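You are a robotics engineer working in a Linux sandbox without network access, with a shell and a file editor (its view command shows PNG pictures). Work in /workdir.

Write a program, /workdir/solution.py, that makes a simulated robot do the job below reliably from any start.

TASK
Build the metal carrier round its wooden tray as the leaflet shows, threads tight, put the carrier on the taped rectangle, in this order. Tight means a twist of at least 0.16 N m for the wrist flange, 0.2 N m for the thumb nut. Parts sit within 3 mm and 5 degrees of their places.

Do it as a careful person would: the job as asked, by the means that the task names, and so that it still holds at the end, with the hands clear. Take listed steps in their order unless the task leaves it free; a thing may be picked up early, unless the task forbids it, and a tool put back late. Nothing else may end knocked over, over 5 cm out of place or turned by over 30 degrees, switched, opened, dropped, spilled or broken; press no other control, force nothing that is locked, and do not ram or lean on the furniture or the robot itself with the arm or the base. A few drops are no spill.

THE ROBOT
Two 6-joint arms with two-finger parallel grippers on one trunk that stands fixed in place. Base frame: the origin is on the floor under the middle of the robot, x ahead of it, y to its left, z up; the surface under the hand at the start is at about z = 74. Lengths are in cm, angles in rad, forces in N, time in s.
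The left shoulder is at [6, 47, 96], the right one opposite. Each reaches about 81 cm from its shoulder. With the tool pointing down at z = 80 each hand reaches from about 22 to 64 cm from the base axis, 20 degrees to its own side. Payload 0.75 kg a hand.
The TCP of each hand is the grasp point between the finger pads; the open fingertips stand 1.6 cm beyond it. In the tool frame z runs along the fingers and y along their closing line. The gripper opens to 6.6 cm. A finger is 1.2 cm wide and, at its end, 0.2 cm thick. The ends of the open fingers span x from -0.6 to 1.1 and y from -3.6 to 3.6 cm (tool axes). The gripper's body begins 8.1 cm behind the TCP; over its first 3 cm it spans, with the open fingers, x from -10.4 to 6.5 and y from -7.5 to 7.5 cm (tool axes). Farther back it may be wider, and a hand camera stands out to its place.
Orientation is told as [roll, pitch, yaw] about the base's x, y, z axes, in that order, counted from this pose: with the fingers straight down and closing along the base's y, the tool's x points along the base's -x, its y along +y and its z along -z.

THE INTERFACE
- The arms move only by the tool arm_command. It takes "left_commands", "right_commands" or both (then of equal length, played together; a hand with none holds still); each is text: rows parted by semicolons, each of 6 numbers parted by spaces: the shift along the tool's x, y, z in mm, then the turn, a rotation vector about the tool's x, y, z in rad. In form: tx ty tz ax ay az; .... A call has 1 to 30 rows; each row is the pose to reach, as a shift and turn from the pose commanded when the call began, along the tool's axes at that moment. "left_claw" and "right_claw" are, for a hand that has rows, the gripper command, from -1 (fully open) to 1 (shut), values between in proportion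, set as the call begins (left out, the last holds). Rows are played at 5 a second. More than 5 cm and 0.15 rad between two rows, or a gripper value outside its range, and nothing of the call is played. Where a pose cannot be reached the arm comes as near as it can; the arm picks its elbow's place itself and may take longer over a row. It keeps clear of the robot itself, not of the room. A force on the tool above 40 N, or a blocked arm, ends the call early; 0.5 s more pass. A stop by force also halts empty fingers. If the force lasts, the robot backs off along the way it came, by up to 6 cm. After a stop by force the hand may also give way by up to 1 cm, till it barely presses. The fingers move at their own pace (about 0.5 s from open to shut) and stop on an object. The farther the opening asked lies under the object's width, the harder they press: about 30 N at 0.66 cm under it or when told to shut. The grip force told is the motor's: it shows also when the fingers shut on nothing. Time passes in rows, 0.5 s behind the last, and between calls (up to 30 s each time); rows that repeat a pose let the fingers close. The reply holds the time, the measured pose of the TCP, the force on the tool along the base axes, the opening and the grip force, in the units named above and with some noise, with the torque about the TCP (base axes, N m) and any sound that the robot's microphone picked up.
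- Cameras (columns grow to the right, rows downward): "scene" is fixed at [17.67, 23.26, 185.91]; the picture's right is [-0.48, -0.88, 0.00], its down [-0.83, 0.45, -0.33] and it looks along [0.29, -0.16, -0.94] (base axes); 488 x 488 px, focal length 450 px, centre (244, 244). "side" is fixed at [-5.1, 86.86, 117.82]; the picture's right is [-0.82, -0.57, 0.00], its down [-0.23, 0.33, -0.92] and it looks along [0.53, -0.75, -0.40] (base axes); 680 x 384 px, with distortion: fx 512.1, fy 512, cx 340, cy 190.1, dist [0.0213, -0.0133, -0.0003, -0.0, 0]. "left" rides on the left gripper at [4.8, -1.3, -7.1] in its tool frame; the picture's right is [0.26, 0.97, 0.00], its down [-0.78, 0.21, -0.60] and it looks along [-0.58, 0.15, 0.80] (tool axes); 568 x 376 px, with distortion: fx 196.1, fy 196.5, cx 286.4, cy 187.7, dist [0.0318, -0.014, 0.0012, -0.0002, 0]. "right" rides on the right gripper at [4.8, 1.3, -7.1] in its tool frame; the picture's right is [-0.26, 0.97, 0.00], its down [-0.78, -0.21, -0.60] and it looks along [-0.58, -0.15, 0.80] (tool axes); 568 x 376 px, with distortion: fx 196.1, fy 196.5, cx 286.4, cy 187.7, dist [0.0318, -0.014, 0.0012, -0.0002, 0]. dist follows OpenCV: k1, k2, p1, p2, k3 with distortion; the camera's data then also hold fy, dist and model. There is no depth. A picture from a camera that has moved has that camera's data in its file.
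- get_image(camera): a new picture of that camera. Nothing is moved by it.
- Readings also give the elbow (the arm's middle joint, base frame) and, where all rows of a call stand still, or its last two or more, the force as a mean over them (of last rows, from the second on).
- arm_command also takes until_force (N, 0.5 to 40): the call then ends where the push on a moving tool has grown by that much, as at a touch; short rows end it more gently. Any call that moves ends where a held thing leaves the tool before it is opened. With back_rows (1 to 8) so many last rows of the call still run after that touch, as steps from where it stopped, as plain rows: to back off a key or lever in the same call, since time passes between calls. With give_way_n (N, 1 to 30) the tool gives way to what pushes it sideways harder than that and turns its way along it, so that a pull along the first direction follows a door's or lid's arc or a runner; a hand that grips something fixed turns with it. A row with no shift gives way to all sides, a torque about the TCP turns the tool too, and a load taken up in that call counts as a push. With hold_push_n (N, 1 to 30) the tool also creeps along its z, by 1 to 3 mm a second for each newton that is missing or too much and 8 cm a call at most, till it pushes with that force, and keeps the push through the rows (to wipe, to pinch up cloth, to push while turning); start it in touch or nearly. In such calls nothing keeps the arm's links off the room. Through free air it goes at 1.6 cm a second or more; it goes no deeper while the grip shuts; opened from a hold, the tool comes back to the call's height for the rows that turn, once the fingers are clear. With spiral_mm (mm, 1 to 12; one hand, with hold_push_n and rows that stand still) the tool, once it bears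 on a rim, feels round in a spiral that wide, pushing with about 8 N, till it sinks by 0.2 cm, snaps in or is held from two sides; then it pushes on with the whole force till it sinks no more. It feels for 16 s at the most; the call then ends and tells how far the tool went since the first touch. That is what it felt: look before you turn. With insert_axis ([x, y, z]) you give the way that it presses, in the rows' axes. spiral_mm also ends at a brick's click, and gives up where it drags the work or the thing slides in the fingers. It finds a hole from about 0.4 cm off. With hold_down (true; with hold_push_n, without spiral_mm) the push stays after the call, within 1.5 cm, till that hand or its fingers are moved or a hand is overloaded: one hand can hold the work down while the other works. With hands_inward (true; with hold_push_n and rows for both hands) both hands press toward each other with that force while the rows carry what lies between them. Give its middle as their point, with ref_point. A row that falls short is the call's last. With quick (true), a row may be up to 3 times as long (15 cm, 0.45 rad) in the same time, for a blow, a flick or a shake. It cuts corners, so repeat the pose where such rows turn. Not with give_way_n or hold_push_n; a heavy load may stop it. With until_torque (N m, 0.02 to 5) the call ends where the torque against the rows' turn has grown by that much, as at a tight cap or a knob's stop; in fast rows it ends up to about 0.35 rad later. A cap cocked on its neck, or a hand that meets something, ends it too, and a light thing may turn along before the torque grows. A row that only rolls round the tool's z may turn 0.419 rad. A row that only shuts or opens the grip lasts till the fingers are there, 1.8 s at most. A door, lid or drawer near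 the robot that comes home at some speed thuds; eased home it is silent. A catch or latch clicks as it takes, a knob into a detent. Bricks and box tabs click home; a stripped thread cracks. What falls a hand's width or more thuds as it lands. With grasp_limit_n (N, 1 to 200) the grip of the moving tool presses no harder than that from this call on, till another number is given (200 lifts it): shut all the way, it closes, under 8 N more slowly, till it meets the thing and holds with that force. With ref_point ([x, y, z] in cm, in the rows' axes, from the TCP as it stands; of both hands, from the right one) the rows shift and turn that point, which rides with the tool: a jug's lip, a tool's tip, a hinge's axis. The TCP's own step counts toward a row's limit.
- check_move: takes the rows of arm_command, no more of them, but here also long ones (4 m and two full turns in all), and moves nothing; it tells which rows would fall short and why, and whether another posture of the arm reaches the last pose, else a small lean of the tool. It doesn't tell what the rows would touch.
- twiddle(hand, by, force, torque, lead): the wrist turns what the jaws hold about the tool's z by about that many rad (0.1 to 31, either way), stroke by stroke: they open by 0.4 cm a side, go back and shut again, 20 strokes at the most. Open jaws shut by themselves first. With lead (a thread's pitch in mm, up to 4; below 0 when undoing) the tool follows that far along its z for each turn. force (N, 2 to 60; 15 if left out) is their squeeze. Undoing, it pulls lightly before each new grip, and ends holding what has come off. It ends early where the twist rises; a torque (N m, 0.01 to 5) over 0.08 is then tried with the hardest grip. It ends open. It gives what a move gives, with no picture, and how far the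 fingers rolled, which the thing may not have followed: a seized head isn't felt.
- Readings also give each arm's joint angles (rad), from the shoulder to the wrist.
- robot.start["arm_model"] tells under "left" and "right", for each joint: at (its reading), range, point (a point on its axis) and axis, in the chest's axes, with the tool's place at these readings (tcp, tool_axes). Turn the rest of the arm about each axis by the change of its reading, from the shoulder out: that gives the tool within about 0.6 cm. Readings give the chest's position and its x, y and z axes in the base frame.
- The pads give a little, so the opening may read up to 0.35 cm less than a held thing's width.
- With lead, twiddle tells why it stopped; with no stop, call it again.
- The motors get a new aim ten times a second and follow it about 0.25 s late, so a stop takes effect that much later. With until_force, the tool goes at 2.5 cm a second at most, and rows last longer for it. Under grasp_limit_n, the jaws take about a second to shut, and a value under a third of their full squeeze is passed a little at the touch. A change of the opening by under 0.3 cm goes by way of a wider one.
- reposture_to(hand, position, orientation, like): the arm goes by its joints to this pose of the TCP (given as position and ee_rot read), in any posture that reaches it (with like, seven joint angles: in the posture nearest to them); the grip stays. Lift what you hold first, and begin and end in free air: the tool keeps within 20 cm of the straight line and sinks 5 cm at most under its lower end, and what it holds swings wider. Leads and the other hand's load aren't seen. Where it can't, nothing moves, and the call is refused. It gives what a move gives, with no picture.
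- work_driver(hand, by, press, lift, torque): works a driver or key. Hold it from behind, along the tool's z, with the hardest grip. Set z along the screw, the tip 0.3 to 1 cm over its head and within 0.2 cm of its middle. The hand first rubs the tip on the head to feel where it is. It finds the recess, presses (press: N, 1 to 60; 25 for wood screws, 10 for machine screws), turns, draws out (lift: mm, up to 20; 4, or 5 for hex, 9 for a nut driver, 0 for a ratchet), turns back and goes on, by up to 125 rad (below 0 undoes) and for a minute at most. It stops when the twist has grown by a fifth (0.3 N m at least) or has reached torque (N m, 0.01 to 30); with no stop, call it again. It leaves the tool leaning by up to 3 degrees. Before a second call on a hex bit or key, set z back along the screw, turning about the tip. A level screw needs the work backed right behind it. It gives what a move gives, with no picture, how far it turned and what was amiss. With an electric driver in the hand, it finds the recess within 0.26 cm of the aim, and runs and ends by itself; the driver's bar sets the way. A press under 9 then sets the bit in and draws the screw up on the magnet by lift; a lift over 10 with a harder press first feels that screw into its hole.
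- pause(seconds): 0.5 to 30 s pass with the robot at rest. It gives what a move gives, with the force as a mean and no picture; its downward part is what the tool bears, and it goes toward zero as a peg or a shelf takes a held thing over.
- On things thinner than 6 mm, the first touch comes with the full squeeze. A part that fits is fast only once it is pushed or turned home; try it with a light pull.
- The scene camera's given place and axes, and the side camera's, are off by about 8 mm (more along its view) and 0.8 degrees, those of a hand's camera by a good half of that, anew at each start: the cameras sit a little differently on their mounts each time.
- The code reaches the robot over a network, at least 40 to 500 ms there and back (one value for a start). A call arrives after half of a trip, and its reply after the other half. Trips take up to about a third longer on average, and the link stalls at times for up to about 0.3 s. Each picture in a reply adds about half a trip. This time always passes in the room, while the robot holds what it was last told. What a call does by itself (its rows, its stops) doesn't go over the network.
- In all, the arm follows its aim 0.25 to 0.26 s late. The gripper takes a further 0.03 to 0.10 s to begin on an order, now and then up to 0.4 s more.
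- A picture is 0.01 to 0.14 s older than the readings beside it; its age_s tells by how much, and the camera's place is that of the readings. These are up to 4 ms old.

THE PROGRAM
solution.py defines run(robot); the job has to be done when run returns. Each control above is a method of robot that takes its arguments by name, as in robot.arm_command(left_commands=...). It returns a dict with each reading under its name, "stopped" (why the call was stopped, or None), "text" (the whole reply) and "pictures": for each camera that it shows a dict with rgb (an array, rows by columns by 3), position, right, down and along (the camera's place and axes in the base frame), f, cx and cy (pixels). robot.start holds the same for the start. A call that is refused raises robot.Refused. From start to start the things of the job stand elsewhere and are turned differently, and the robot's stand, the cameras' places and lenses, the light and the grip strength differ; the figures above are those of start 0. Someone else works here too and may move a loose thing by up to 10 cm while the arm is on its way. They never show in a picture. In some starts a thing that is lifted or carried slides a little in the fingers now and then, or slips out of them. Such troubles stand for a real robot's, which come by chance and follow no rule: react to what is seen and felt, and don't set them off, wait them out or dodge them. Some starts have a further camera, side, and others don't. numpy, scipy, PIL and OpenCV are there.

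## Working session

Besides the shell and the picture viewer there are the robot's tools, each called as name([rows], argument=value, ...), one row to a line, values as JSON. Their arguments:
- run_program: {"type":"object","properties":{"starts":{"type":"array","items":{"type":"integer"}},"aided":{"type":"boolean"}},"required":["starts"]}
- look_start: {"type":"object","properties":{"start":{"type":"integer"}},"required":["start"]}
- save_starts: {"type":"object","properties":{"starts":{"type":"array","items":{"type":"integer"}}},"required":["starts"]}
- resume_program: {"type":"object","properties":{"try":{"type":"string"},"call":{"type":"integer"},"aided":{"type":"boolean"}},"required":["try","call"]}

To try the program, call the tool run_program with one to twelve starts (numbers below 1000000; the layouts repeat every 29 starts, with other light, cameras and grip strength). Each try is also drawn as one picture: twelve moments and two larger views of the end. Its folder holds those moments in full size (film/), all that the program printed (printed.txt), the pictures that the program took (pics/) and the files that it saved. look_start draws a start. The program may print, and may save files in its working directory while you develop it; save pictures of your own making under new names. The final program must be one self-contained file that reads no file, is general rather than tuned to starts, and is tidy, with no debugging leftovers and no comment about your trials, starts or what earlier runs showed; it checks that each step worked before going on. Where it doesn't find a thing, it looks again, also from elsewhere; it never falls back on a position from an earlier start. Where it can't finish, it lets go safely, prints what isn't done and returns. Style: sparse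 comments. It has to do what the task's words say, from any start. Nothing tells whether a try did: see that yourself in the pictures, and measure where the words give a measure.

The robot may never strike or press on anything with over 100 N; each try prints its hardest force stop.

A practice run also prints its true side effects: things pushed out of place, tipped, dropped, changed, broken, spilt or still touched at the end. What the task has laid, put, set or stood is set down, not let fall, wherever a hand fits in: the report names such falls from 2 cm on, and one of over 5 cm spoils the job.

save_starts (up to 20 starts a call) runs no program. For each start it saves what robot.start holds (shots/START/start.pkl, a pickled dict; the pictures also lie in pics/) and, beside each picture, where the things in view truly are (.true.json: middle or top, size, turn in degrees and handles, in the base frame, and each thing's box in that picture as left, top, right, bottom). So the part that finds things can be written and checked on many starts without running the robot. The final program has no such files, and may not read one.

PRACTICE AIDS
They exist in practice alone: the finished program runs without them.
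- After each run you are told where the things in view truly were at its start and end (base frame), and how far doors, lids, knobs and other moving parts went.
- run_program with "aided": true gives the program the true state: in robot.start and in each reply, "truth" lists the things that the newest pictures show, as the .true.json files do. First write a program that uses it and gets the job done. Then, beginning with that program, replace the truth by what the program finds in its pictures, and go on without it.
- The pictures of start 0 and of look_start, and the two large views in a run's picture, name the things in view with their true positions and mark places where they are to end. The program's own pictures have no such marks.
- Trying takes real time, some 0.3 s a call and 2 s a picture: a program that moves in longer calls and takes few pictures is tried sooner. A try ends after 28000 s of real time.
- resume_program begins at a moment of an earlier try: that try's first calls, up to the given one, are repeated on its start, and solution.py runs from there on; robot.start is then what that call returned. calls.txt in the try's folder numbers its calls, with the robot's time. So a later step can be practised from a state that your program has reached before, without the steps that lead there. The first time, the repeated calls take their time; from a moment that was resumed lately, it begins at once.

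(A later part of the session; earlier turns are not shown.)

```bash
cd /workdir && cat src/h_bench.py src/i_hands.py dv/hooks.py dv/e4.py build.py fake.py lay.py
```

```text
# ---------------------------------------------------------------- finding things

class Bench:
    """The things on the table, and what the cameras tell of them."""

    def __init__(self, robot):
        self.robot, self.sightings, self.mistakes = robot, [], []
        self.left, self.right = self.arms = [Arm(robot, name) for name in SHOULDER]
        self.scene = Eye("scene", View(robot.start["pictures"]["scene"]).told)
        self.things, self.stand, self.table = [], stand_shape(), np.zeros((0, 2))

        def make(name, shape, period, count=1):
            made = [Thing(name, shape, period) for _ in range(count)]
            self.things += made
            return made if count > 1 else made[0]

        self.leaflet = make("leaflet", leaflet_shape(), 2 * PI)
        self.tape = make("rectangle", tape_shape(), PI)
        self.carrier = make("carrier", carrier_shape(), 2 * PI)
        self.tray = make("tray", tray_shape(), PI)
        self.pad = make("pad", pad_shape(), PI)
        self.rack = make("rack", rack_shape(), PI)
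        self.head = make("head", head_shape(), PI)
        self.flange = make("flange", flange_shape(), 0)
        self.nuts = make("nut", nut_shape(), 0, 2)
        self.couplers = make("coupler", coupler_shape(), 0, 2)
        self.cartridges = make("cartridge", cartridge_shape(), 2 * PI, 5)
        self.plates = make("plate", plate_shape(), PI, 2)
        for i, cartridge in enumerate(self.cartridges):
            cartridge.ride(self.pad, Pose((0, PITCH * (i - 2), 1.37)), spread(0.12, 0.08, 0.03, 0.001, 0.01, 0.015))
        for side, plate in zip(SIDES, self.plates):
            plate.ride(self.rack, Pose((2.5 * side, 0, 1)), spread(0.05, 0.25, 0.03, 0.003, 0.02, 0.01))

    def placed(self, *but):
        return [t for t in self.things if t.known and not any(t.on(b) for b in but)]

    def picture(self, eye):
        view = View(self.robot.get_image(camera=eye.name)["pictures"][eye.name])
        view.eye, view.q = eye, eye.angles_of(view)
        return view

    def screens(self, view, cam, pose, radius, *but):
        """What may hide a thing of that size and pose, in the camera's frame."""
        out, back, to = [], cam.inv, pose.p - cam.p
        if view.eye is not self.scene:
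            out.append((finger_shape(round(view.eye.width, 1)), back @ view.eye.pose, 0.12))
        for t in self.placed():
            d = t.pose.p - cam.p
            gap = norm(d - np.clip(d @ to / (to @ to), 0, 1) * to)
            if t not in but and len(t.shape.solids) and gap < radius + t.radius:
                out.append((t.shape, back @ t.pose, 0.06))
        return out

    def fit(self, view, thing, pose, cov, whole=False):
        """Fits a thing near a pose with that covariance; whole takes in what rides on it."""
        cam, J = view.eye.camera(view.q)
        riders = [t for t in self.things if t.base is thing]
        shape = thing.shape
        if whole and riders:
            shape = Shape().add(shape, Pose())
            shape.spots = thing.shape.spots
            for t in riders:
                shape.add(t.shape, t.rel)
        J = lever(pose.p - cam.p) @ J
        if thing.base is view.eye:
            J[:, :6] = 0
        doubt = 2 * J @ view.eye.cov @ J.T + spread(0.03, 0.03, 0.05, 0.002, 0.002, 0.002)
        others = self.screens(view, cam, pose, thing.radius, thing, *riders)
        others += [(t.shape, cam.inv @ pose @ t.rel, 0.06) for t in riders if not whole]
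        fit = Fit(view, shape, cam.inv @ pose, both(cam.R.T) @ (cov + doubt) @ both(cam.R), others)
        fit.pose, fit.doubt = cam @ fit.rel, doubt
        return fit

    def record(self, view, mark, fit):
        self.sightings.append(Sighting(view.eye, view.q, mark, fit))
        recent = [s for s in self.sightings[:-90] if s.mark is None or any(t.mark is s.mark for t in self.things)]
        self.sightings = recent + self.sightings[-90:]
        adjust([*self.arms, self.scene], self.sightings)

    def candidates(self, view, thing, around=None):
        """Fits at the places whose colours suit the thing best."""
        cam = view.eye.camera(view.q)[0]
        step = 0.5 if thing.period == 0 else 1.3
        xy = grid(np.arange(16, 100, step), np.arange(-85, 80, step))
        if around is not None:
            xy = xy[norm(xy - around[:2], axis=1) < 14]
        at = np.c_[xy, np.full(len(xy), TABLE + 0.5)]
        at = at[view.inside(view.project(cam.inv(at)), -20 * (thing.period > 0)) & (cam.inv(at)[:, 2] > 5)]
        taken = boxes_of((t.shape, t.pose) for t in self.placed(thing))
        at = at[box_gaps(taken, at[:, None], 0) > 0.4] if len(at) else at
        if not len(at):
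            return []
        maps = view.soften("colours", max(1, round(0.5 * step * view.f[0] / np.median(norm(at - cam.p, axis=1)))))
        yaws = np.arange(0, max(thing.period, 0.1) - 0.01, PI / 18)
        scores = np.array([tint(view, thing.shape.spots, cam.inv @ flat(*at.T[:2], yaw), maps) for yaw in yaws]).ravel()
        tried = np.c_[np.tile(at[:, :2], (len(yaws), 1)), np.repeat(yaws, len(at))]
        best = np.argsort(-scores)[:3000]
        best = best[peaks(tried[best] * (1, 1, 8), scores[best], 3.0, 5)]
        cov = spread(0.8 * step, 0.8 * step, 0.01, 0.001, 0.001, 0.08 if thing.period else 0.001)
        return [self.fit(view, thing, flat(*tried[i]), cov, True) for i in best if scores[i] > 0.55]

    def hunt(self, view, thing, around=None, ease=0.0):
        """Looks for a thing all over a picture, or round a point."""
        need = (1.75 if thing.period == 0 else 1.45) - ease
        fits = [f for f in self.candidates(view, thing, around) if f.part > 0.35 and f.share + f.tint > need
                and f.share > 0.65 - ease and all(norm(f.pose.p - p) > 2.5 for t, p in self.mistakes if t is thing)]
        if fits:
            fit = max(fits, key=lambda f: f.score)
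            thing.stand(fit.pose)
            self.record(view, thing.mark, fit)
        return bool(fits)

    def spot(self, view, thing, wide=(1, 5), least=0.15):
        """Measures a thing anew that should be about where it was; tells whether it was seen."""
        if thing.base is None:
            known = thing.mark.cov
            loose = spread(0.25, 0.25, 0.004, 0.0004, 0.0004, 0.02 if thing.period else 0.0002)
        else:
            R = both(thing.base.pose.R)
            known, loose = np.zeros((6, 6)), R @ thing.play @ R.T
        for k in wide:
            fit = self.fit(view, thing, thing.pose, known + k * k * loose)
            if fit.part < least:
                return False
            if fit.share > 0.55 and fit.share + 0.4 * fit.tint > 0.85:
                break
        else:
            return False
        if thing.base is not None:
            thing.rel = thing.base.pose.inv @ fit.pose
            return True
        d = fit.pose.minus(thing.pose) * (1, 1, 0, 0, 0, thing.period > 0)
        if d @ np.linalg.solve(known + fit.doubt + spread(0.07, 0.07, 1, 1, 1, 0.006), d) > 25:
            thing.stand(fit.pose)
        self.record(view, thing.mark, fit)
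        last = self.sightings[-1]
        miss, _, J = last.terms()
        hold = np.linalg.inv(spread(0.1, 0.1, 0.05, 0.002, 0.002, 0.005))
        thing.mark.pose = thing.pose.nudged(-np.linalg.solve(J.T @ last.weight @ J + hold, J.T @ last.weight @ miss))
        return True

    def spot_fingers(self, view):
        arm = view.eye
        cam, J = arm.camera(view.q)
        J = both(cam.R.T) @ lever(arm.pose.p - cam.p) @ J[:, 6:]
        cov = J @ arm.cov[6:, 6:] @ J.T + spread(0.03, 0.03, 0.03, 0.001, 0.001, 0.001)
        fit = Fit(view, finger_shape(round(arm.width, 2)), cam.inv @ arm.pose, cov)
        if fit.share > 0.45:
            self.record(view, None, fit)

    def room(self, arm, *but, width=None, load=None):
        """A function of joint angles: the gap between the arm with its load and everything but these things."""
        if load is None:
            load = [(t.shape, arm.pose.inv @ t.pose) for t in self.placed() if t.on(arm)]
        balls = [np.c_[at(shape.balls()[:, :3]), shape.balls()[:, 3]] for shape, at in load]
        other = next(a for a in self.arms if a is not arm)
        centres, radii = arm_balls(other.name, other.angles, OPEN)
        big = radii > 1.2
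        cubes = np.tile(I3, (big.sum(), 1, 1)), centres[big], radii[big, None] + 2 * np.ones(3)
        boxes = boxes_of([(self.stand, Pose())] + [(t.shape, t.pose) for t in self.placed(arm, *but)])
        boxes = [np.concatenate(pair) for pair in zip(boxes, cubes)]
        width = arm.width if width is None else width

        def gaps(q):
            out = []
            for i in range(0, len(q), 24):
                centres, radii = arm_balls(arm.name, q[i:i + 24], width, balls)
                out.append(np.minimum(box_gaps(boxes, centres, radii), (centres[..., 2] - radii).min(-1) - TABLE))
            return np.concatenate(out)
        return gaps

    def margin(self, arm):
        J = arm.camera(arm.q)[1][:3]
        return 1.5 + min(3.5, 2 * np.sqrt(np.trace(J @ arm.cov @ J.T)))

    def travel(self, arm, goal, step=3.2, **options):
        """Takes the tool to a pose by a free way."""
        for _ in range(3):
            legs = route(arm.angles, joints(arm.name, goal), self.room(arm), self.margin(arm))
            if legs is None:
                raise Trouble(f"the {arm.name} arm has no free way")
            if arm.follow(legs, step, **options):
                return
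            step = 0.5 * step
        raise Trouble(f"the {arm.name} arm is held up")

    def best(self, arm, poses, cost, gap, room=None):
        """Index of the cheapest of the tool poses that the arm can take with that gap to everything, or None."""
        cost = cost + arm.strain(poses)
        order = np.argsort(cost)[:np.isfinite(cost).sum()]
        room = room or self.room(arm)
        for i in range(0, len(order), 24):
            some = order[i:i + 24]
            free = some[room(joints(arm.name, poses[some])) > gap]
            if len(free):
                return free[0]
        return None

    def way(self, arm, poses):
        return norm((joints(arm.name, poses) - arm.angles) * (1.5, 1.5, 1, 0.6, 0.6, 0.5), axis=-1)

    def vantages(self, arm, point, near, far, count=1500):
        """Tool poses from which the hand's camera has a point in plain view."""
        lean = rng.normal(size=(count, 3)) * (0.3, 0.3, 0) * rng.uniform(0, 1.3, (count, 1))
        R = exp(lean) @ Rz(rng.uniform(-PI, PI, count)) @ DOWN
        sight = unit(np.c_[rng.uniform(-0.25, 0.25, count), rng.uniform(-0.55, -0.2, count), np.ones(count)])
        held = arm.mount(sight * rng.uniform(near, far, (count, 1)))
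        return Pose(point - (R @ held[..., None])[..., 0], R)

    def park(self, arm, turn=0):
        """Folds the arm to where it hides little of the table from the scene camera."""
        az, radius, z = grid(-SIGN[arm.name] * np.linspace(-0.7, 0.9, 9), (21, 26), (97, 104)).T
        poses = Pose(np.c_[6 + radius * np.cos(az), SHOULDER[arm.name][1] + radius * np.sin(az), z], Rz(az) @ DOWN)
        q = joints(arm.name, poses)
        centres = np.concatenate([arm_balls(arm.name, q, OPEN)[0][:, -15:], chain(arm.name, q)[2][:, 2:4]], 1)
        eye = self.scene.mount.p
        shade = eye + (centres - eye) * (eye[2] - TABLE) / np.maximum(eye[2] - centres[..., 2:], 1)
        cost = (ramp(shade[..., 0], 14, 26) * ramp(shade[..., 0], 95, 80) * ramp(np.abs(shade[..., 1]), 68, 52)).sum(1)
        cost = cost + 3 * ramp(np.abs(poses.p[:, 1]), 47, 33) + turn * rng.uniform(0, 30, len(q))
        i = self.best(arm, poses, cost + 0.3 * self.way(arm, poses), 3.0)
        if i is not None and self.way(arm, poses[i]) > 0.1:
            self.travel(arm, poses[i])

    def outline(self, view):
        """Adds what the picture shows of the table's top."""
        xy = grid(np.arange(16, 100, 0.5), np.arange(-90, 90, 0.5))
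        uv = view.project(view.eye.camera(view.q)[0].inv(np.c_[xy, np.full(len(xy), TABLE)]))
        green = (view.pick(view.colours, GROUND, uv, 0) > 0.8).astype(np.uint8).reshape(-1, 360)
        green = cv2.morphologyEx(green, cv2.MORPH_OPEN, np.ones((7, 7), np.uint8))
        pts = np.r_[self.table, xy[green.ravel() > 0]]
        if len(pts) > 50:
            self.table = pts[ConvexHull(pts).vertices]

    def inland(self, xy):
        """How far points lie within the table's edge."""
        sides = ConvexHull(self.table).equations
        return -(xy[..., :2] @ sides[:, :2].T + sides[:, 2]).max(-1)

    def missing(self):
        return [t for t in self.things if t.base is None and t.mark is None]

    def survey(self):
        """Finds all that is missing in the scene picture, with the arms out of the way."""
        for turn in range(3):
            if self.missing():
                for arm in self.arms:
                    self.park(arm, turn)
                view = self.picture(self.scene)
                for ease in (0.0, 0.1 * turn + 0.1):
                    for thing in self.missing():
                        self.hunt(view, thing, ease=ease)
                self.outline(view)

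    def calibrate(self, arm, views=7):
        """Looks at the large things from many sides, to learn the errors of the arm's readings."""
        large = [t for t in (self.carrier, self.tray, self.head, self.rack) if t.mark]
        good = 0
        for i in range(2 * views):
            far = norm([(t.pose.p - SHOULDER[arm.name])[:2] for t in large], axis=1)
            target = large[np.argmin(far + rng.uniform(0, 25, len(large)) * (i > 0) - 20 * (np.arange(len(large)) == 0))]
            poses = self.vantages(arm, target.pose.p + EZ, 24, 38, 600)
            poses = poses[np.isfinite(arm.strain(poses))]
            news = [np.linalg.slogdet(np.eye(6) + np.diag([400] * 3 + [2e5] * 3) @ J @ arm.cov @ J.T)[1]
                    for J in (arm.camera(q)[1] for q in joints(arm.name, poses))]
            k = self.best(arm, poses, 1.5 * self.way(arm, poses) - 2 * np.array(news), self.margin(arm) + 1)
            if k is None:
                continue
            self.travel(arm, poses[k])
            view = self.picture(arm)
            if good < 3:
                self.spot_fingers(view)
            if self.spot(view, target, least=0.3):
                good += 1
                for thing in (self.tape, self.flange, *large, *self.nuts):
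                    if thing is not target and thing.mark and norm(thing.pose.p - arm.pose.p) < 32:
                        self.spot(view, thing, (1,), 0.4)
            if good == views:
                return
        raise Trouble(f"the {arm.name} camera does not make out the parts")


# ---------------------------------------------------------------- taking and putting

class Grips:
    """Ways to hold a thing: tool poses in its frame that bring a point of the pads to one of the given points."""

    def __init__(self, points, yaws, tilts, width, gape, skews=(0,), pad=TIP, extra=0.0):
        k, yaw, tilt, skew = grid(range(len(points)), yaws, np.radians(tilts), np.radians(skews)).T
        points, level = np.array(points, float)[k.astype(int)], Rz(yaw) @ Ry(tilt)
        self.pose, self.held = (Pose(points - R @ pad, R) for R in (level @ Rx(skew) @ DOWN, level @ DOWN))
        self.cost, self.skew = extra + 2 * tilt ** 2 + 25 * np.abs(skew), skew
        self.width, self.gape = width, gape


class Hands(Bench):
    def clear(self, arm, poses, cost, width, heights=(0, 1.5, 3.5), but=()):
        """Index and cost of the cheapest tool pose that the hand can come down to."""
        raised = [poses.shifted(h * EZ) for h in heights]
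        cost = cost + np.max([arm.strain(T) for T in raised], 0)
        room = self.room(arm, *but, width=width, load=())
        order = np.argsort(cost)[:np.isfinite(cost).sum()]
        for i in range(0, len(order), 24):
            some = order[i:i + 24]
            for T in raised:
                some = some[room(joints(arm.name, T[some])) > -0.03] if len(some) else some
            if len(some):
                return some[0], cost[some[0]]
        return None, np.inf

    def come_to(self, arm, thing, grip, gape, above=2.0):
        """Brings the open fingers round a thing."""
        arm.jaws(gape)
        self.travel(arm, (thing.pose @ grip).shifted((above + 2.5) * EZ))
        for height in (above, 0):
            view = self.picture(arm)
            if isinstance(thing.base, Thing):
                self.spot(view, thing.base)
            if not self.spot(view, thing, least=0.08) and height:
                raise Trouble(f"the {thing.name} is not where it was")
            goal = (thing.pose @ grip).shifted(height * EZ)
            if not height:
                arm.settle(goal.shifted(above * EZ), within=0.12, height=0.4, tries=2)
            arm.line(goal, 0.8)
        arm.settle(goal, within=0.12, tries=3)


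# ======== development hooks
import pickle, time, traceback, copy
np.set_printoptions(precision=3, suppress=True, linewidth=200)
class D: pics=[]; calls=[]; lines=[]; t=0; B=None; truth=None; n=0; cpu=0
def say(*a):
    D.lines.append('[%d %.0fs p%d] '%(D.n,D.t,len(D.pics))+' '.join(str(x) for x in a))
def PP(T): return None if T is None else (np.array(T.p),np.array(T.R))
def fmt(T): return '(%.2f %.2f %.2f y%.1f t%.1f)'%(*T.p,np.degrees(T.yaw),np.degrees(np.arccos(min(1,abs(T.R[2,2])))))
class Proxy:
    def __init__(s,r): s._r=r; s.start=r.start; s.Refused=r.Refused; D.truth=r.start.get('truth')
    def __getattr__(s,k):
        f=getattr(s._r,k)
        def g(**a):
            D.n+=1
            try: r=f(**a)
            except Exception as e: say('REFUSED',k,str(e)[:300]); raise
            D.t=r.get('time',D.t)
            if r.get('truth'): D.truth=r['truth']
            D.calls.append((k,{x:y for x,y in a.items()},{x:y for x,y in r.items() if x not in('pictures','arm_model')}))
            if k=='get_image': D.last=dict(r['pictures'][a['camera']]); D.last['truth']=r.get('truth')
            else:
                keys=('time:','left_','right_','chest','left joints','right joints')
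                extra=[l for l in r['text'].split('\n') if l and not l.startswith(keys)]
                if extra: say('  <%s>'%k,' | '.join(extra)[:500])
            return r
        return g
def state(B): return [(t.name,PP(t.pose)) if t.known else (t.name,None) for t in B.things]
def wrapm(cls,name):
    def deco(h):
        f=getattr(cls,name); setattr(cls,name,lambda self,*a,**k:h(f,self,*a,**k))
    return deco
@wrapm(Bench,'picture')
def _(f,B,eye):
    v=f(B,eye); D.B=B; p=D.last; p.update(cam=eye.name,q=v.q.copy(),width=getattr(eye,'width',0),n=D.n,t=D.t,fits=[],x=eye.x.copy(),mount=PP(eye.mount),state=state(B))
    p['rgb']=cv2.imencode('.png',p['rgb'])[1]; v.rec=p; v.i=len(D.pics); D.pics.append(p); return v
@wrapm(Bench,'fit')
def _(f,B,view,thing,pose,cov,whole=False):
    r=f(B,view,thing,pose,cov,whole)
    if not whole:
        d=r.pose.minus(pose)
        view.rec['fits'].append(dict(i=B.things.index(thing),rel=PP(r.rel),guess=PP(pose),share=r.share,tint=r.tint,part=r.part,info=getattr(r,'info',None),held=thing.base is view.eye))
        say('   fit pic',view.i,view.eye.name,thing.name,'sh%.2f ti%.2f pa%.2f off%.1f'%(r.share,r.tint,r.part,getattr(r,'off',0)),'d',np.round(d[:3],2),np.round(np.degrees(d[3:]),1))
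    return r
@wrapm(Bench,'hunt')
def _(f,B,view,thing,*a,**k):
    r=f(B,view,thing,*a,**k); say('hunt',view.i,thing.name,fmt(thing.pose) if r else 'NO',k); return r
def dump():
    B=D.B
    out=dict(pics=D.pics,calls=D.calls)
    if B:
        out['x']={e.name:e.x for e in B.arms+[B.scene]}; out['state']=state(B)
        ids={}
        out['sight']=[dict(eye=s.eye.name,q=s.q,mark=None if s.mark is None else ids.setdefault(id(s.mark),len(ids)),pose=s.mark and PP(s.mark.pose),rel=PP(s.rel),W=s.weight,miss=s.miss) for s in B.sightings]
        for a in B.arms: say(a.name,'x',np.round(np.degrees(a.x[:6]),2),np.round(a.x[6:9],2),np.round(np.degrees(a.x[9:]),2),'sag',np.round(a.sag*1000),'stick',np.round(a.stick*1000))
    pickle.dump(out,open('data.pkl','wb')); open('log.txt','w').write('\n'.join(D.lines)+'\n')
def tr(name): return [t for t in D.truth if name in t['name']]
def devrun(main,robot):
    t0=time.time(); c0=time.process_time()
    try: main(Proxy(robot))
    except Exception: say(traceback.format_exc()); print(traceback.format_exc()[-600:])
    say('real %.0f cpu %.0f'%(time.time()-t0,time.process_time()-c0)); print(D.lines[-1]); dump()
def trp(name,near=None):
    L=tr(name)
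    if not L: return None
    t=min(L,key=lambda t:norm(np.array(t['centre'][:2])-near[:2])) if near is not None else L[0]
    return t['centre'],t['yaw'],t['tilt']
def weigh(a,robot,tag):
    T=a.pose; out=[]
    for s in (1,-1):
        a.line(T.shifted((1+s)*1.2*EZ),1,learn=False); a.line(T.shifted(1.2*EZ),.5,learn=False); r=robot.pause(seconds=1.0); a.read(r)
        out.append(np.r_[r[a.name+'_force'],1000*(a.q-joints(a.name,a.aim))[1:3]])
    say('weigh',tag,out[0],out[1],'mean',np.mean(out,0))
def look(B,a,t,tag,wide=(1,4)):
    v=B.picture(a); v.rec['tag']=tag; ok=B.spot(v,t,wide,.05)
    say(tag,ok,'w %.2f f %.1f'%(a.width,a.reply[a.name+'_finger_force']),'pose',fmt(t.pose),'truth',trp(t.name,t.pose.p)); return v
def main(robot):
    B=Hands(robot); D.B=B
    B.survey()
    a=B.right; B.calibrate(a,5)
    C=B.carrier
    for t in B.things[:12]: say(t.name,t.known and fmt(t.pose))
    g=grid((0,PI),np.radians((30,38,46,54)),np.radians((-30,-15,0,15,30)),(PI/2,-PI/2))
    R=Ry(g[:,1])@Rz(g[:,3])@Ry(g[:,2])@DOWN
    G=Pose(R=Rz(g[:,0]))@Pose(vec(HANDLE,0,HANDLE_Z)-R@vec(0.3,0,0.3),R)
    i,c=B.clear(a,C.pose@G,2*g[:,2]**2+2*g[:,1],3.0)
    say('grip',None if i is None else np.degrees(g[i]),c)
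    if i is not None:
        G=G[i]; B.come_to(a,C,G,3.0,2.0); a.jaws(0,5); look(B,a,C,'gripped')
        rel=a.pose.inv@C.pose
        def drag(T,tag):
            P=C.pose; d=T.minus(P); path=P.nudged(np.linspace(0,1,30)[:,None]*d)@rel.inv
            if not np.isfinite(a.strain(path)).all(): say('no reach',tag); return
            ok=a.follow([joints(a.name,path)],.6,learn=False); r=a.force
            C.stand(a.pose@rel,1,.1); look(B,a,C,tag)
            say('  ',tag,ok,'force',r,'lag',a.pose.minus(path[-1]),'slip',(rel.inv@a.pose.inv@C.pose).minus(Pose()))
        side=np.sign(G.p[0]); P0=C.pose
        drag(P0@Pose((3*side,0,0)),'pull'); drag(P0,'push')
        s=1 if (P0.R[:,1]@(SHOULDER['right']-P0.p))>0 else -1
        drag(P0@Pose((0,3*s,0)),'side'); drag(P0,'back')
        drag(P0@Pose(R=Rz(.3*s*side)),'turn'); drag(P0,'unturn')
        T=a.pose; C.ride(a,a.pose.inv@C.pose,spread(.3,.3,.3,.08,.08,.08))
        a.line(T.shifted(1.5*EZ),.5,learn=False); look(B,a,C,'lift1'); a.line(T.shifted(3*EZ),.5,learn=False); look(B,a,C,'lift2'); weigh(a,robot,'carrier'); B.picture(B.scene)
        a.line(T.shifted(-.1*EZ),.5,learn=False); a.jaws(3.0); C.stand(flat(*C.pose.p[:2],C.pose.yaw),1,.1); a.line(T.shifted(3*EZ)); weigh(a,robot,'empty'); look(B,a,C,'released'); a.jaws(OPEN); B.park(a)
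    a=B.left; B.calibrate(a,6)
    TIL=(-30,-15,0,15,30)
    jobs=[(B.tray,Grips([(0,-8.745,1.25),(0,8.745,1.25)],(0,PI),TIL,.31,1.4),1.2),
          (B.cartridges[2],Grips([(-.8,0,-.25)],(0,PI),TIL,1.95,2.9),1.6),
          (B.plates[0],Grips([(0,y,13.3) for y in(-2.8,2.8)],(PI/2,-PI/2),TIL,.4,2.0),2.0)]
    for t,G,above in jobs:
        if t.name=='cartridge':
            for c in B.cartridges: c.rel=c.rel@Pose(R=Rz(PI)) if c.pose.R[1,0]>0 else c.rel
        i,c=B.clear(a,t.pose@G.pose,G.cost,G.gape); say(t.name,i,c)
        if i is None: continue
        B.come_to(a,t,G.pose[i],G.gape,above); look(B,a,t,'round'); T=a.pose; was=t.base,t.rel,t.play,t.pose
        a.jaws(0,5); t.ride(a,a.pose.inv@t.pose,spread(.1,.1,.1,.03,.02,.02)); r0=t.rel; look(B,a,t,'shut'); say('  inhand',t.rel.minus(r0))
        a.line(T.shifted(2.5*EZ),.6,learn=False); look(B,a,t,'lifted'); say('  inhand',t.rel.minus(r0)); 
        if t.name!='plate':
            weigh(a,robot,t.name); look(B,a,t,'weighed'); say('  inhand',t.rel.minus(r0))
        a.line(T.shifted(2*EZ),.6,learn=False); a.settle(T.shifted(2*EZ)); a.line(T,.4,learn=False); look(B,a,t,'down'); a.jaws(G.gape)
        t.stand(was[3]) if was[0] is None else t.ride(*was[:3])
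        a.line(T.shifted(2.5*EZ),.6,learn=False); weigh(a,robot,'empty'); look(B,a,t,'left')
import sys,glob
s=''.join(open(f).read() for f in sorted(glob.glob('/workdir/src/[a-k]_*.py')))
if len(sys.argv)>1: s+=open('/workdir/dv/hooks.py').read()+open('/workdir/dv/%s.py'%sys.argv[1]).read()+'\n\ndef run(robot):\n    devrun(main,robot)\n'
compile(s,'solution.py','exec'); open('/workdir/solution.py','w').write(s); print(len(s.split('\n')),'lines')
# crude offline stand-in, only to catch exceptions
import sys; from dev import *
st=start(int(sys.argv[1])); 
from scipy.spatial.transform import Rotation as Rot
class R:
    start=st; Refused=ValueError
    def __init__(s):
        s.r={k:v for k,v in st.items() if k!='pictures'}; s.r['text']=''
        s.T={h:Pose(st[h+'_position'],Rot.from_euler('xyz',st[h+'_ee_rot']).as_matrix()@DOWN) for h in SHOULDER}; s.m={h:s.T[h].inv@View(st['pictures'][h]).told for h in SHOULDER}
    def get_image(s,camera):
        p=dict(st['pictures'][camera])
        if camera!='scene':
            c=s.T[camera]@s.m[camera]; p.update(position=c.p,right=c.R[:,0],down=c.R[:,1],along=c.R[:,2])
        return {'pictures':{camera:p},'text':''}
    def arm_command(s,**k):
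        for h in SHOULDER:
            if h+'_commands' in k:
                X=np.array([[float(x) for x in r.split()] for r in k[h+'_commands'].split(';')]); P=Pose(np.r_[[[0,0,0]],X[:,:3]/10],exp(np.r_[[[0,0,0]],X[:,3:]])); d=P[1:].minus(P[:-1])
                assert norm(d[:,:3],axis=1).max()<5 and norm(d[:,3:],axis=1).max()<.15 and len(X)<=30,d
                s.T[h]=s.T[h]@P[-1]; s.r[h+'_position']=s.T[h].p; s.r[h+'_ee_rot']=Rot.from_matrix(s.T[h].R@DOWN).as_euler('xyz'); s.r['time']+=.5+.2*len(X)
            if h+'_claw' in k: s.r[h+'_gripper_width']=3.3*(1-k[h+'_claw'])
        return dict(s.r)
import os; G={}; exec(compile(open('solution.py').read(),'/workdir/solution.py','exec'),G); os.chdir('v'); G['run'](R())
from dev import *
from tr import truth
import ba
def layout(s):
    """true poses by name"""
    T=truth(s); L={}
    def g(n): return [t for t in T if n in t['name']]
    L['carrier']=[tpose(t) for t in g('carrier')]; L['tray']=[tpose(t) for t in g('tray')]; L['head']=[tpose(t) for t in g('head')]
    L['nut']=[tpose(t) for t in g('nut')]; L['flange']=[tpose(t) for t in g('flange')]; L['coupler']=[tpose(t) for t in g('coupler')]
    L['rectangle']=[tpose(t) for t in g('rectangle')]
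    c=np.array([t['centre'] for t in g('cartridge')]); 
    if len(c)==5:
        d=c[-1]-c[0]; L['pad']=[flat(*c.mean(0)[:2],np.arctan2(d[1],d[0])+PI/2)]
    p=g('plate')
    if len(p)==2: L['rack']=[flat(*np.mean([t['centre'] for t in p],0)[:2],np.radians(p[0]['yaw']))]
    return L
COL=dict(carrier=(160,160,160),tray=(60,140,200),head=(0,0,0),nut=(0,160,255),flange=(200,0,200),coupler=(255,0,0),pad=(70,70,70),rack=(30,80,120))
K=2.6
def uv(p): return np.stack([(72-p[...,1])*K,(92-p[...,0])*K],-1)
def panel(rect,items,label=''):
    im=np.full((int(90*K),int(150*K),3),255,np.uint8)
    if rect is not None:
        x,y=rect.p[:2]; cv2.fillPoly(im,[uv(vec((x-15.5,y-31),(x+55.5,y-31),(x+55.5,y+97),(x-15.5,y+97))).astype(np.int32)],(215,240,215))
        cv2.polylines(im,[uv(rect(oblong(16.5,12.5,0))).astype(np.int32)],True,(0,200,220),2)
    for s in SHOULDER.values():
        for r in (52,68): cv2.circle(im,tuple(uv(s).astype(int)),int(r*K),(150,150,255) if r==52 else (220,200,200),1,cv2.LINE_AA)
    for n,T in items: put(im,n,T)
    cv2.putText(im,str(label),(3,16),0,.55,(0,0,0),1,cv2.LINE_AA)
    return im
def put(im,n,T,col=None,fill=True):
    if n not in COL: return
    for m,h in ba.SH(n).boxes:
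        q=(uv(T(m+oblong(h[0],h[1],0)))*8).astype(np.int32)
        cv2.fillPoly(im,[q],col or COL[n],cv2.LINE_AA,3) if fill else cv2.polylines(im,[q],True,col or COL[n],1,cv2.LINE_AA,3)
    if n=='carrier': cv2.circle(im,tuple(uv(T(vec(0,-10,0))).astype(int)),3,(0,0,255),-1)
if __name__=='__main__':
    ims=[]
    for s in range(29):
        L=layout(s); ims.append(panel(L['rectangle'][0] if L['rectangle'] else None,[(n,T) for n in L for T in L[n]],s))
    mont(ims,4)
```

```bash
cd /workdir && python lay.py; ls v | head -50; cat mont.py dev.py tr.py; sed -n 1,60p ba.py
```

```text
a.png
b.png
cal1.pkl
car.pkl
carrier.png
coupler.png
data.pkl
flange.png
head.png
log.txt
m0.png
m1.png
m2.png
nut.png
o1.txt
o2.txt
pad.png
plate.png
rack.png
res.pkl
s1.txt
s2.txt
tray.png
import pickle,cv2,numpy as np,sys
def mont(ims,cols,out='v/a.png',s=1):
    ims=[cv2.resize(i,None,fx=s,fy=s,interpolation=cv2.INTER_CUBIC) if s!=1 else i for i in ims]
    H=max(i.shape[0] for i in ims);W=max(i.shape[1] for i in ims)
    ims=list(ims)
    while len(ims)%cols: ims.append(ims[-1]*0)
    rows=[]
    for k in range(0,len(ims),cols):
        H=max(i.shape[0] for i in ims[k:k+cols]); rows.append(np.hstack([cv2.copyMakeBorder(i,0,H-i.shape[0],0,W-i.shape[1],0) for i in ims[k:k+cols]]))
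    cv2.imwrite(out,np.vstack(rows))
def lab(im,t):
    im=np.ascontiguousarray(im); cv2.putText(im,str(t),(3,14),0,0.5,(0,255,255),1); return im
import pickle,json,sys,glob,time
for _f in sorted(glob.glob('/workdir/src/[a-k]_*.py')): exec(compile(open(_f).read(),_f,'exec'))
from mont import mont,lab
np.set_printoptions(precision=3,suppress=True,linewidth=200)
def draw(view,items,s=3,crop=None,others=(),col=(0,0,255),gam=1):
    im=cv2.resize(view.rgb[:,:,::-1],None,fx=s,fy=s,interpolation=cv2.INTER_CUBIC); allv=[np.zeros((0,2))]
    if gam!=1: im=(255*(im/255.)**gam).astype(np.uint8)
    for sh,rel in items:
        E=visible(view,sh,rel,[(a,b,-0.02) for a,b in items if b is not rel]+list(others),px=3)
        uv=(view.project(rel(E[:,:3]))+.5)*s-.5; allv.append(uv)
        for u in uv: cv2.circle(im,(int(u[0]*8),int(u[1]*8)),5,col,-1,cv2.LINE_AA,3)
    if isinstance(crop,str):
        uv=np.vstack(allv); a=np.maximum(uv.min(0)-10*s,0).astype(int); b=(uv.max(0)+10*s).astype(int); im=im[a[1]:b[1],a[0]:b[0]]
    elif crop: im=im[crop[1]*s:crop[3]*s,crop[0]*s:crop[2]*s]
    return np.ascontiguousarray(im)
def rectify(view,rel,xr,yr,z,ppc=40,axes=(0,1,2),grid=True):
    xs=np.arange(xr[0],xr[1],1/ppc); ys=np.arange(yr[1],yr[0],-1/ppc)
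    P=np.zeros((len(ys),len(xs),3)); P[...,axes[0]]=xs; P[...,axes[1]]=ys[:,None]; P[...,axes[2]]=z
    uv=view.project(P@rel.R.T+rel.p).astype(np.float32)
    im=cv2.remap(np.ascontiguousarray(view.rgb[:,:,::-1]),uv[...,0],uv[...,1],cv2.INTER_CUBIC)
    if grid:
      for x in range(int(np.ceil(xr[0])),int(xr[1])+1):
        u=int(round((x-xr[0])*ppc)); cv2.putText(im,str(x),(u-6,12),0,.4,(0,255,255),1)
        for y in range(int(np.ceil(yr[0])),int(yr[1])+1):
            v=int(round((yr[1]-y)*ppc)); cv2.drawMarker(im,(u,v),(255,0,255),0,5)
      for y in range(int(np.ceil(yr[0])),int(yr[1])+1): cv2.putText(im,str(y),(0,int((yr[1]-y)*ppc)+4),0,.4,(0,255,255),1)
    return im
def tpose(t):
    T=flat(*t.get('centre',t.get('top'))[:2],np.radians(t['yaw']))
    return T@Pose((0,.7,0)) if t['name']=='carrier' else T
def start(s): return pickle.load(open(f'/workdir/shots/{s}/start.pkl','rb'))
import json,glob
def truth(s):
    out=[]
    for f in sorted(glob.glob(f'shots/{s}/pics/*.true.json')):
        for t in json.load(open(f))['things']:
            k=(t['name'],tuple(t.get('centre',t.get('top'))))
            if not any(k==(o['name'],tuple(o.get('centre',o.get('top')))) for o in out): out.append(t)
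    return out
if __name__=='__main__':
  import pickle
  for s in range(31):
    T=truth(s)
    def f(n,y=True):
        return ' '.join('(%.0f,%.0f%s)'%(*t.get('centre',t.get('top'))[:2],(' %d'%t['yaw']) if y else '') for t in T if n in t['name'])
    c=[t for t in T if 'cartr' in t['name']]
    print(s,'C',f('carrier'),'T',f('tray'),'ca',len(c),'(%.0f,%.0f)'%(sum(t['centre'][0] for t in c)/len(c),sum(t['centre'][1] for t in c)/len(c)),set(t['yaw'] for t in c),'P',f('plate'),'H',f('head'),'N',f('nut',0),'F',f('flange',0),'B',f('coupler',0),'R',f('rect'), [t['foot_top_z'][0] for t in T if t['name']=='carrier'])
  print(set((t['name'],tuple(t['size'])) for s in range(40) for t in truth(s)))
from dev import *
import inspect
from scipy.spatial import cKDTree
MAKE=dict(leaflet=leaflet_shape,rectangle=tape_shape,carrier=carrier_shape,tray=tray_shape,pad=pad_shape,rack=rack_shape,head=head_shape,flange=flange_shape,nut=nut_shape,coupler=coupler_shape,cartridge=cartridge_shape,plate=plate_shape)
_S={}
def SH(n):
    if n not in _S: _S[n]=MAKE[n]()
    return _S[n]
def loadrun(r):
    d=pickle.load(open(f'/workdir/runs/{r}/data.pkl','rb')); d['run']=r
    return d
def view_of(d,i):
    p=dict(d['pics'][i]); p['rgb']=cv2.imdecode(p['rgb'],1); v=View(p); v.p=p; v.i=i; v.run=d['run']
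    x=d['x'][p['cam']] if 0 else p['x']
    m=Pose(*p['mount']).nudged(x[6:])
    v.mount=m
    v.cam=m if p['cam']=='scene' else chain(p['cam'],p['q']+x[:6])[0]@m
    v.fing=[] if p['cam']=='scene' else [(finger_shape(round(p['width'],1)),m.inv,0.12)]
    return v
def others_of(v,skip,rel=None):
    out=list(v.fing)
    fix=Pose() if rel is None else rel@(v.cam.inv@Pose(*v.p['state'][skip][1])).inv
    for j,(n,T) in enumerate(v.p['state']):
        if T is not None and j!=skip and len(SH(n).solids) and norm(T[0]-v.cam.p)<50: out.append((SH(n),fix@v.cam.inv@Pose(*T),0.06))
    return out
def collect(runs,name,far=28,part=.3):
    out=[]
    for r in runs:
        d=loadrun(r)
        for i,p in enumerate(d['pics']):
            fs={f['i']:f for f in p['fits'] if p['state'][f['i']][0]==name and f['part']>part and f['share']>.5 and norm(f['rel'][0])<far}
            if fs and p['cam']!='scene':
                v=view_of(d,i)
                for f in fs.values():
                    rel=Pose(*f['rel']); out.append([v,rel,others_of(v,f['i'],rel)])
    return out
def dims(make): return {k:p.default for k,p in inspect.signature(make).parameters.items()}
def bundle(items,make,free=None,D=None,sig=(2,1.5,1,1,1),sd=0.3,px=2.5,prior=(.15,.15,.15,.006),fixed=(),zprior=.08):
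    D0={**dims(make),**(D or {})}; D=dict(D0); free=[k for k in (free or D) if k not in fixed]; n=len(free); r0=[it[1] for it in items]
    for s in sig:
        sh=make(**D); shs=[make(**{**D,k:D[k]+1e-3}) for k in free]
        H=np.zeros((n+6*len(items),)*2); b=np.zeros(len(H)); rms=[]
        for i,(v,rel,oth) in enumerate(items):
            E=visible(v,sh,rel,oth,px); sl=slice(n+6*i,n+6*i+6)
            R=both(rel.R); pr=R@np.diag([1/.5**2,1/.5**2,1/zprior**2,1/prior[3]**2,1/prior[3]**2,1/.03**2])@R.T
            H[sl,sl]+=pr; b[sl]-=pr@rel.minus(r0[i])
            if len(E)<5: continue
            r,w,J,share=matches(v,E,rel,s); w=w/s**2*.5
            eye=rel.inv.p
            step=round(0.1*1.5**round(np.log(max(px*max(norm(rel.p),9)/v.f[0],0.1)/0.1)/np.log(1.5)),3)
            A=np.zeros((len(E),n+6)); A[:,n:]=J
            for j,s2 in enumerate(shs):
                E2=s2.edges(eye,step); dd,ix=cKDTree(np.c_[E2[:,:3],E2[:,3:6]*.02]).query(np.c_[E[:,:3],E[:,3:6]*.02])
                d=(E2[ix,:3]-E[:,:3])/1e-3; d[dd>0.005]=0
                A[:,j]=np.sum(J[:,:3]*(d@rel.R.T),1)
            at=np.r_[np.arange(n),n+6*i+np.arange(6)]
            H[np.ix_(at,at)]+=A.T@(A*w[:,None]); b[at]+=A.T@(w*r); rms.append((np.sqrt(w@r**2/w.sum()),share))
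        for j,k in enumerate(free): H[j,j]+=1/sd**2; b[j]+=(D0[k]-D[k])/sd**2
        x=np.linalg.solve(H,b)
        for j,k in enumerate(free): D[k]+=x[j]
```

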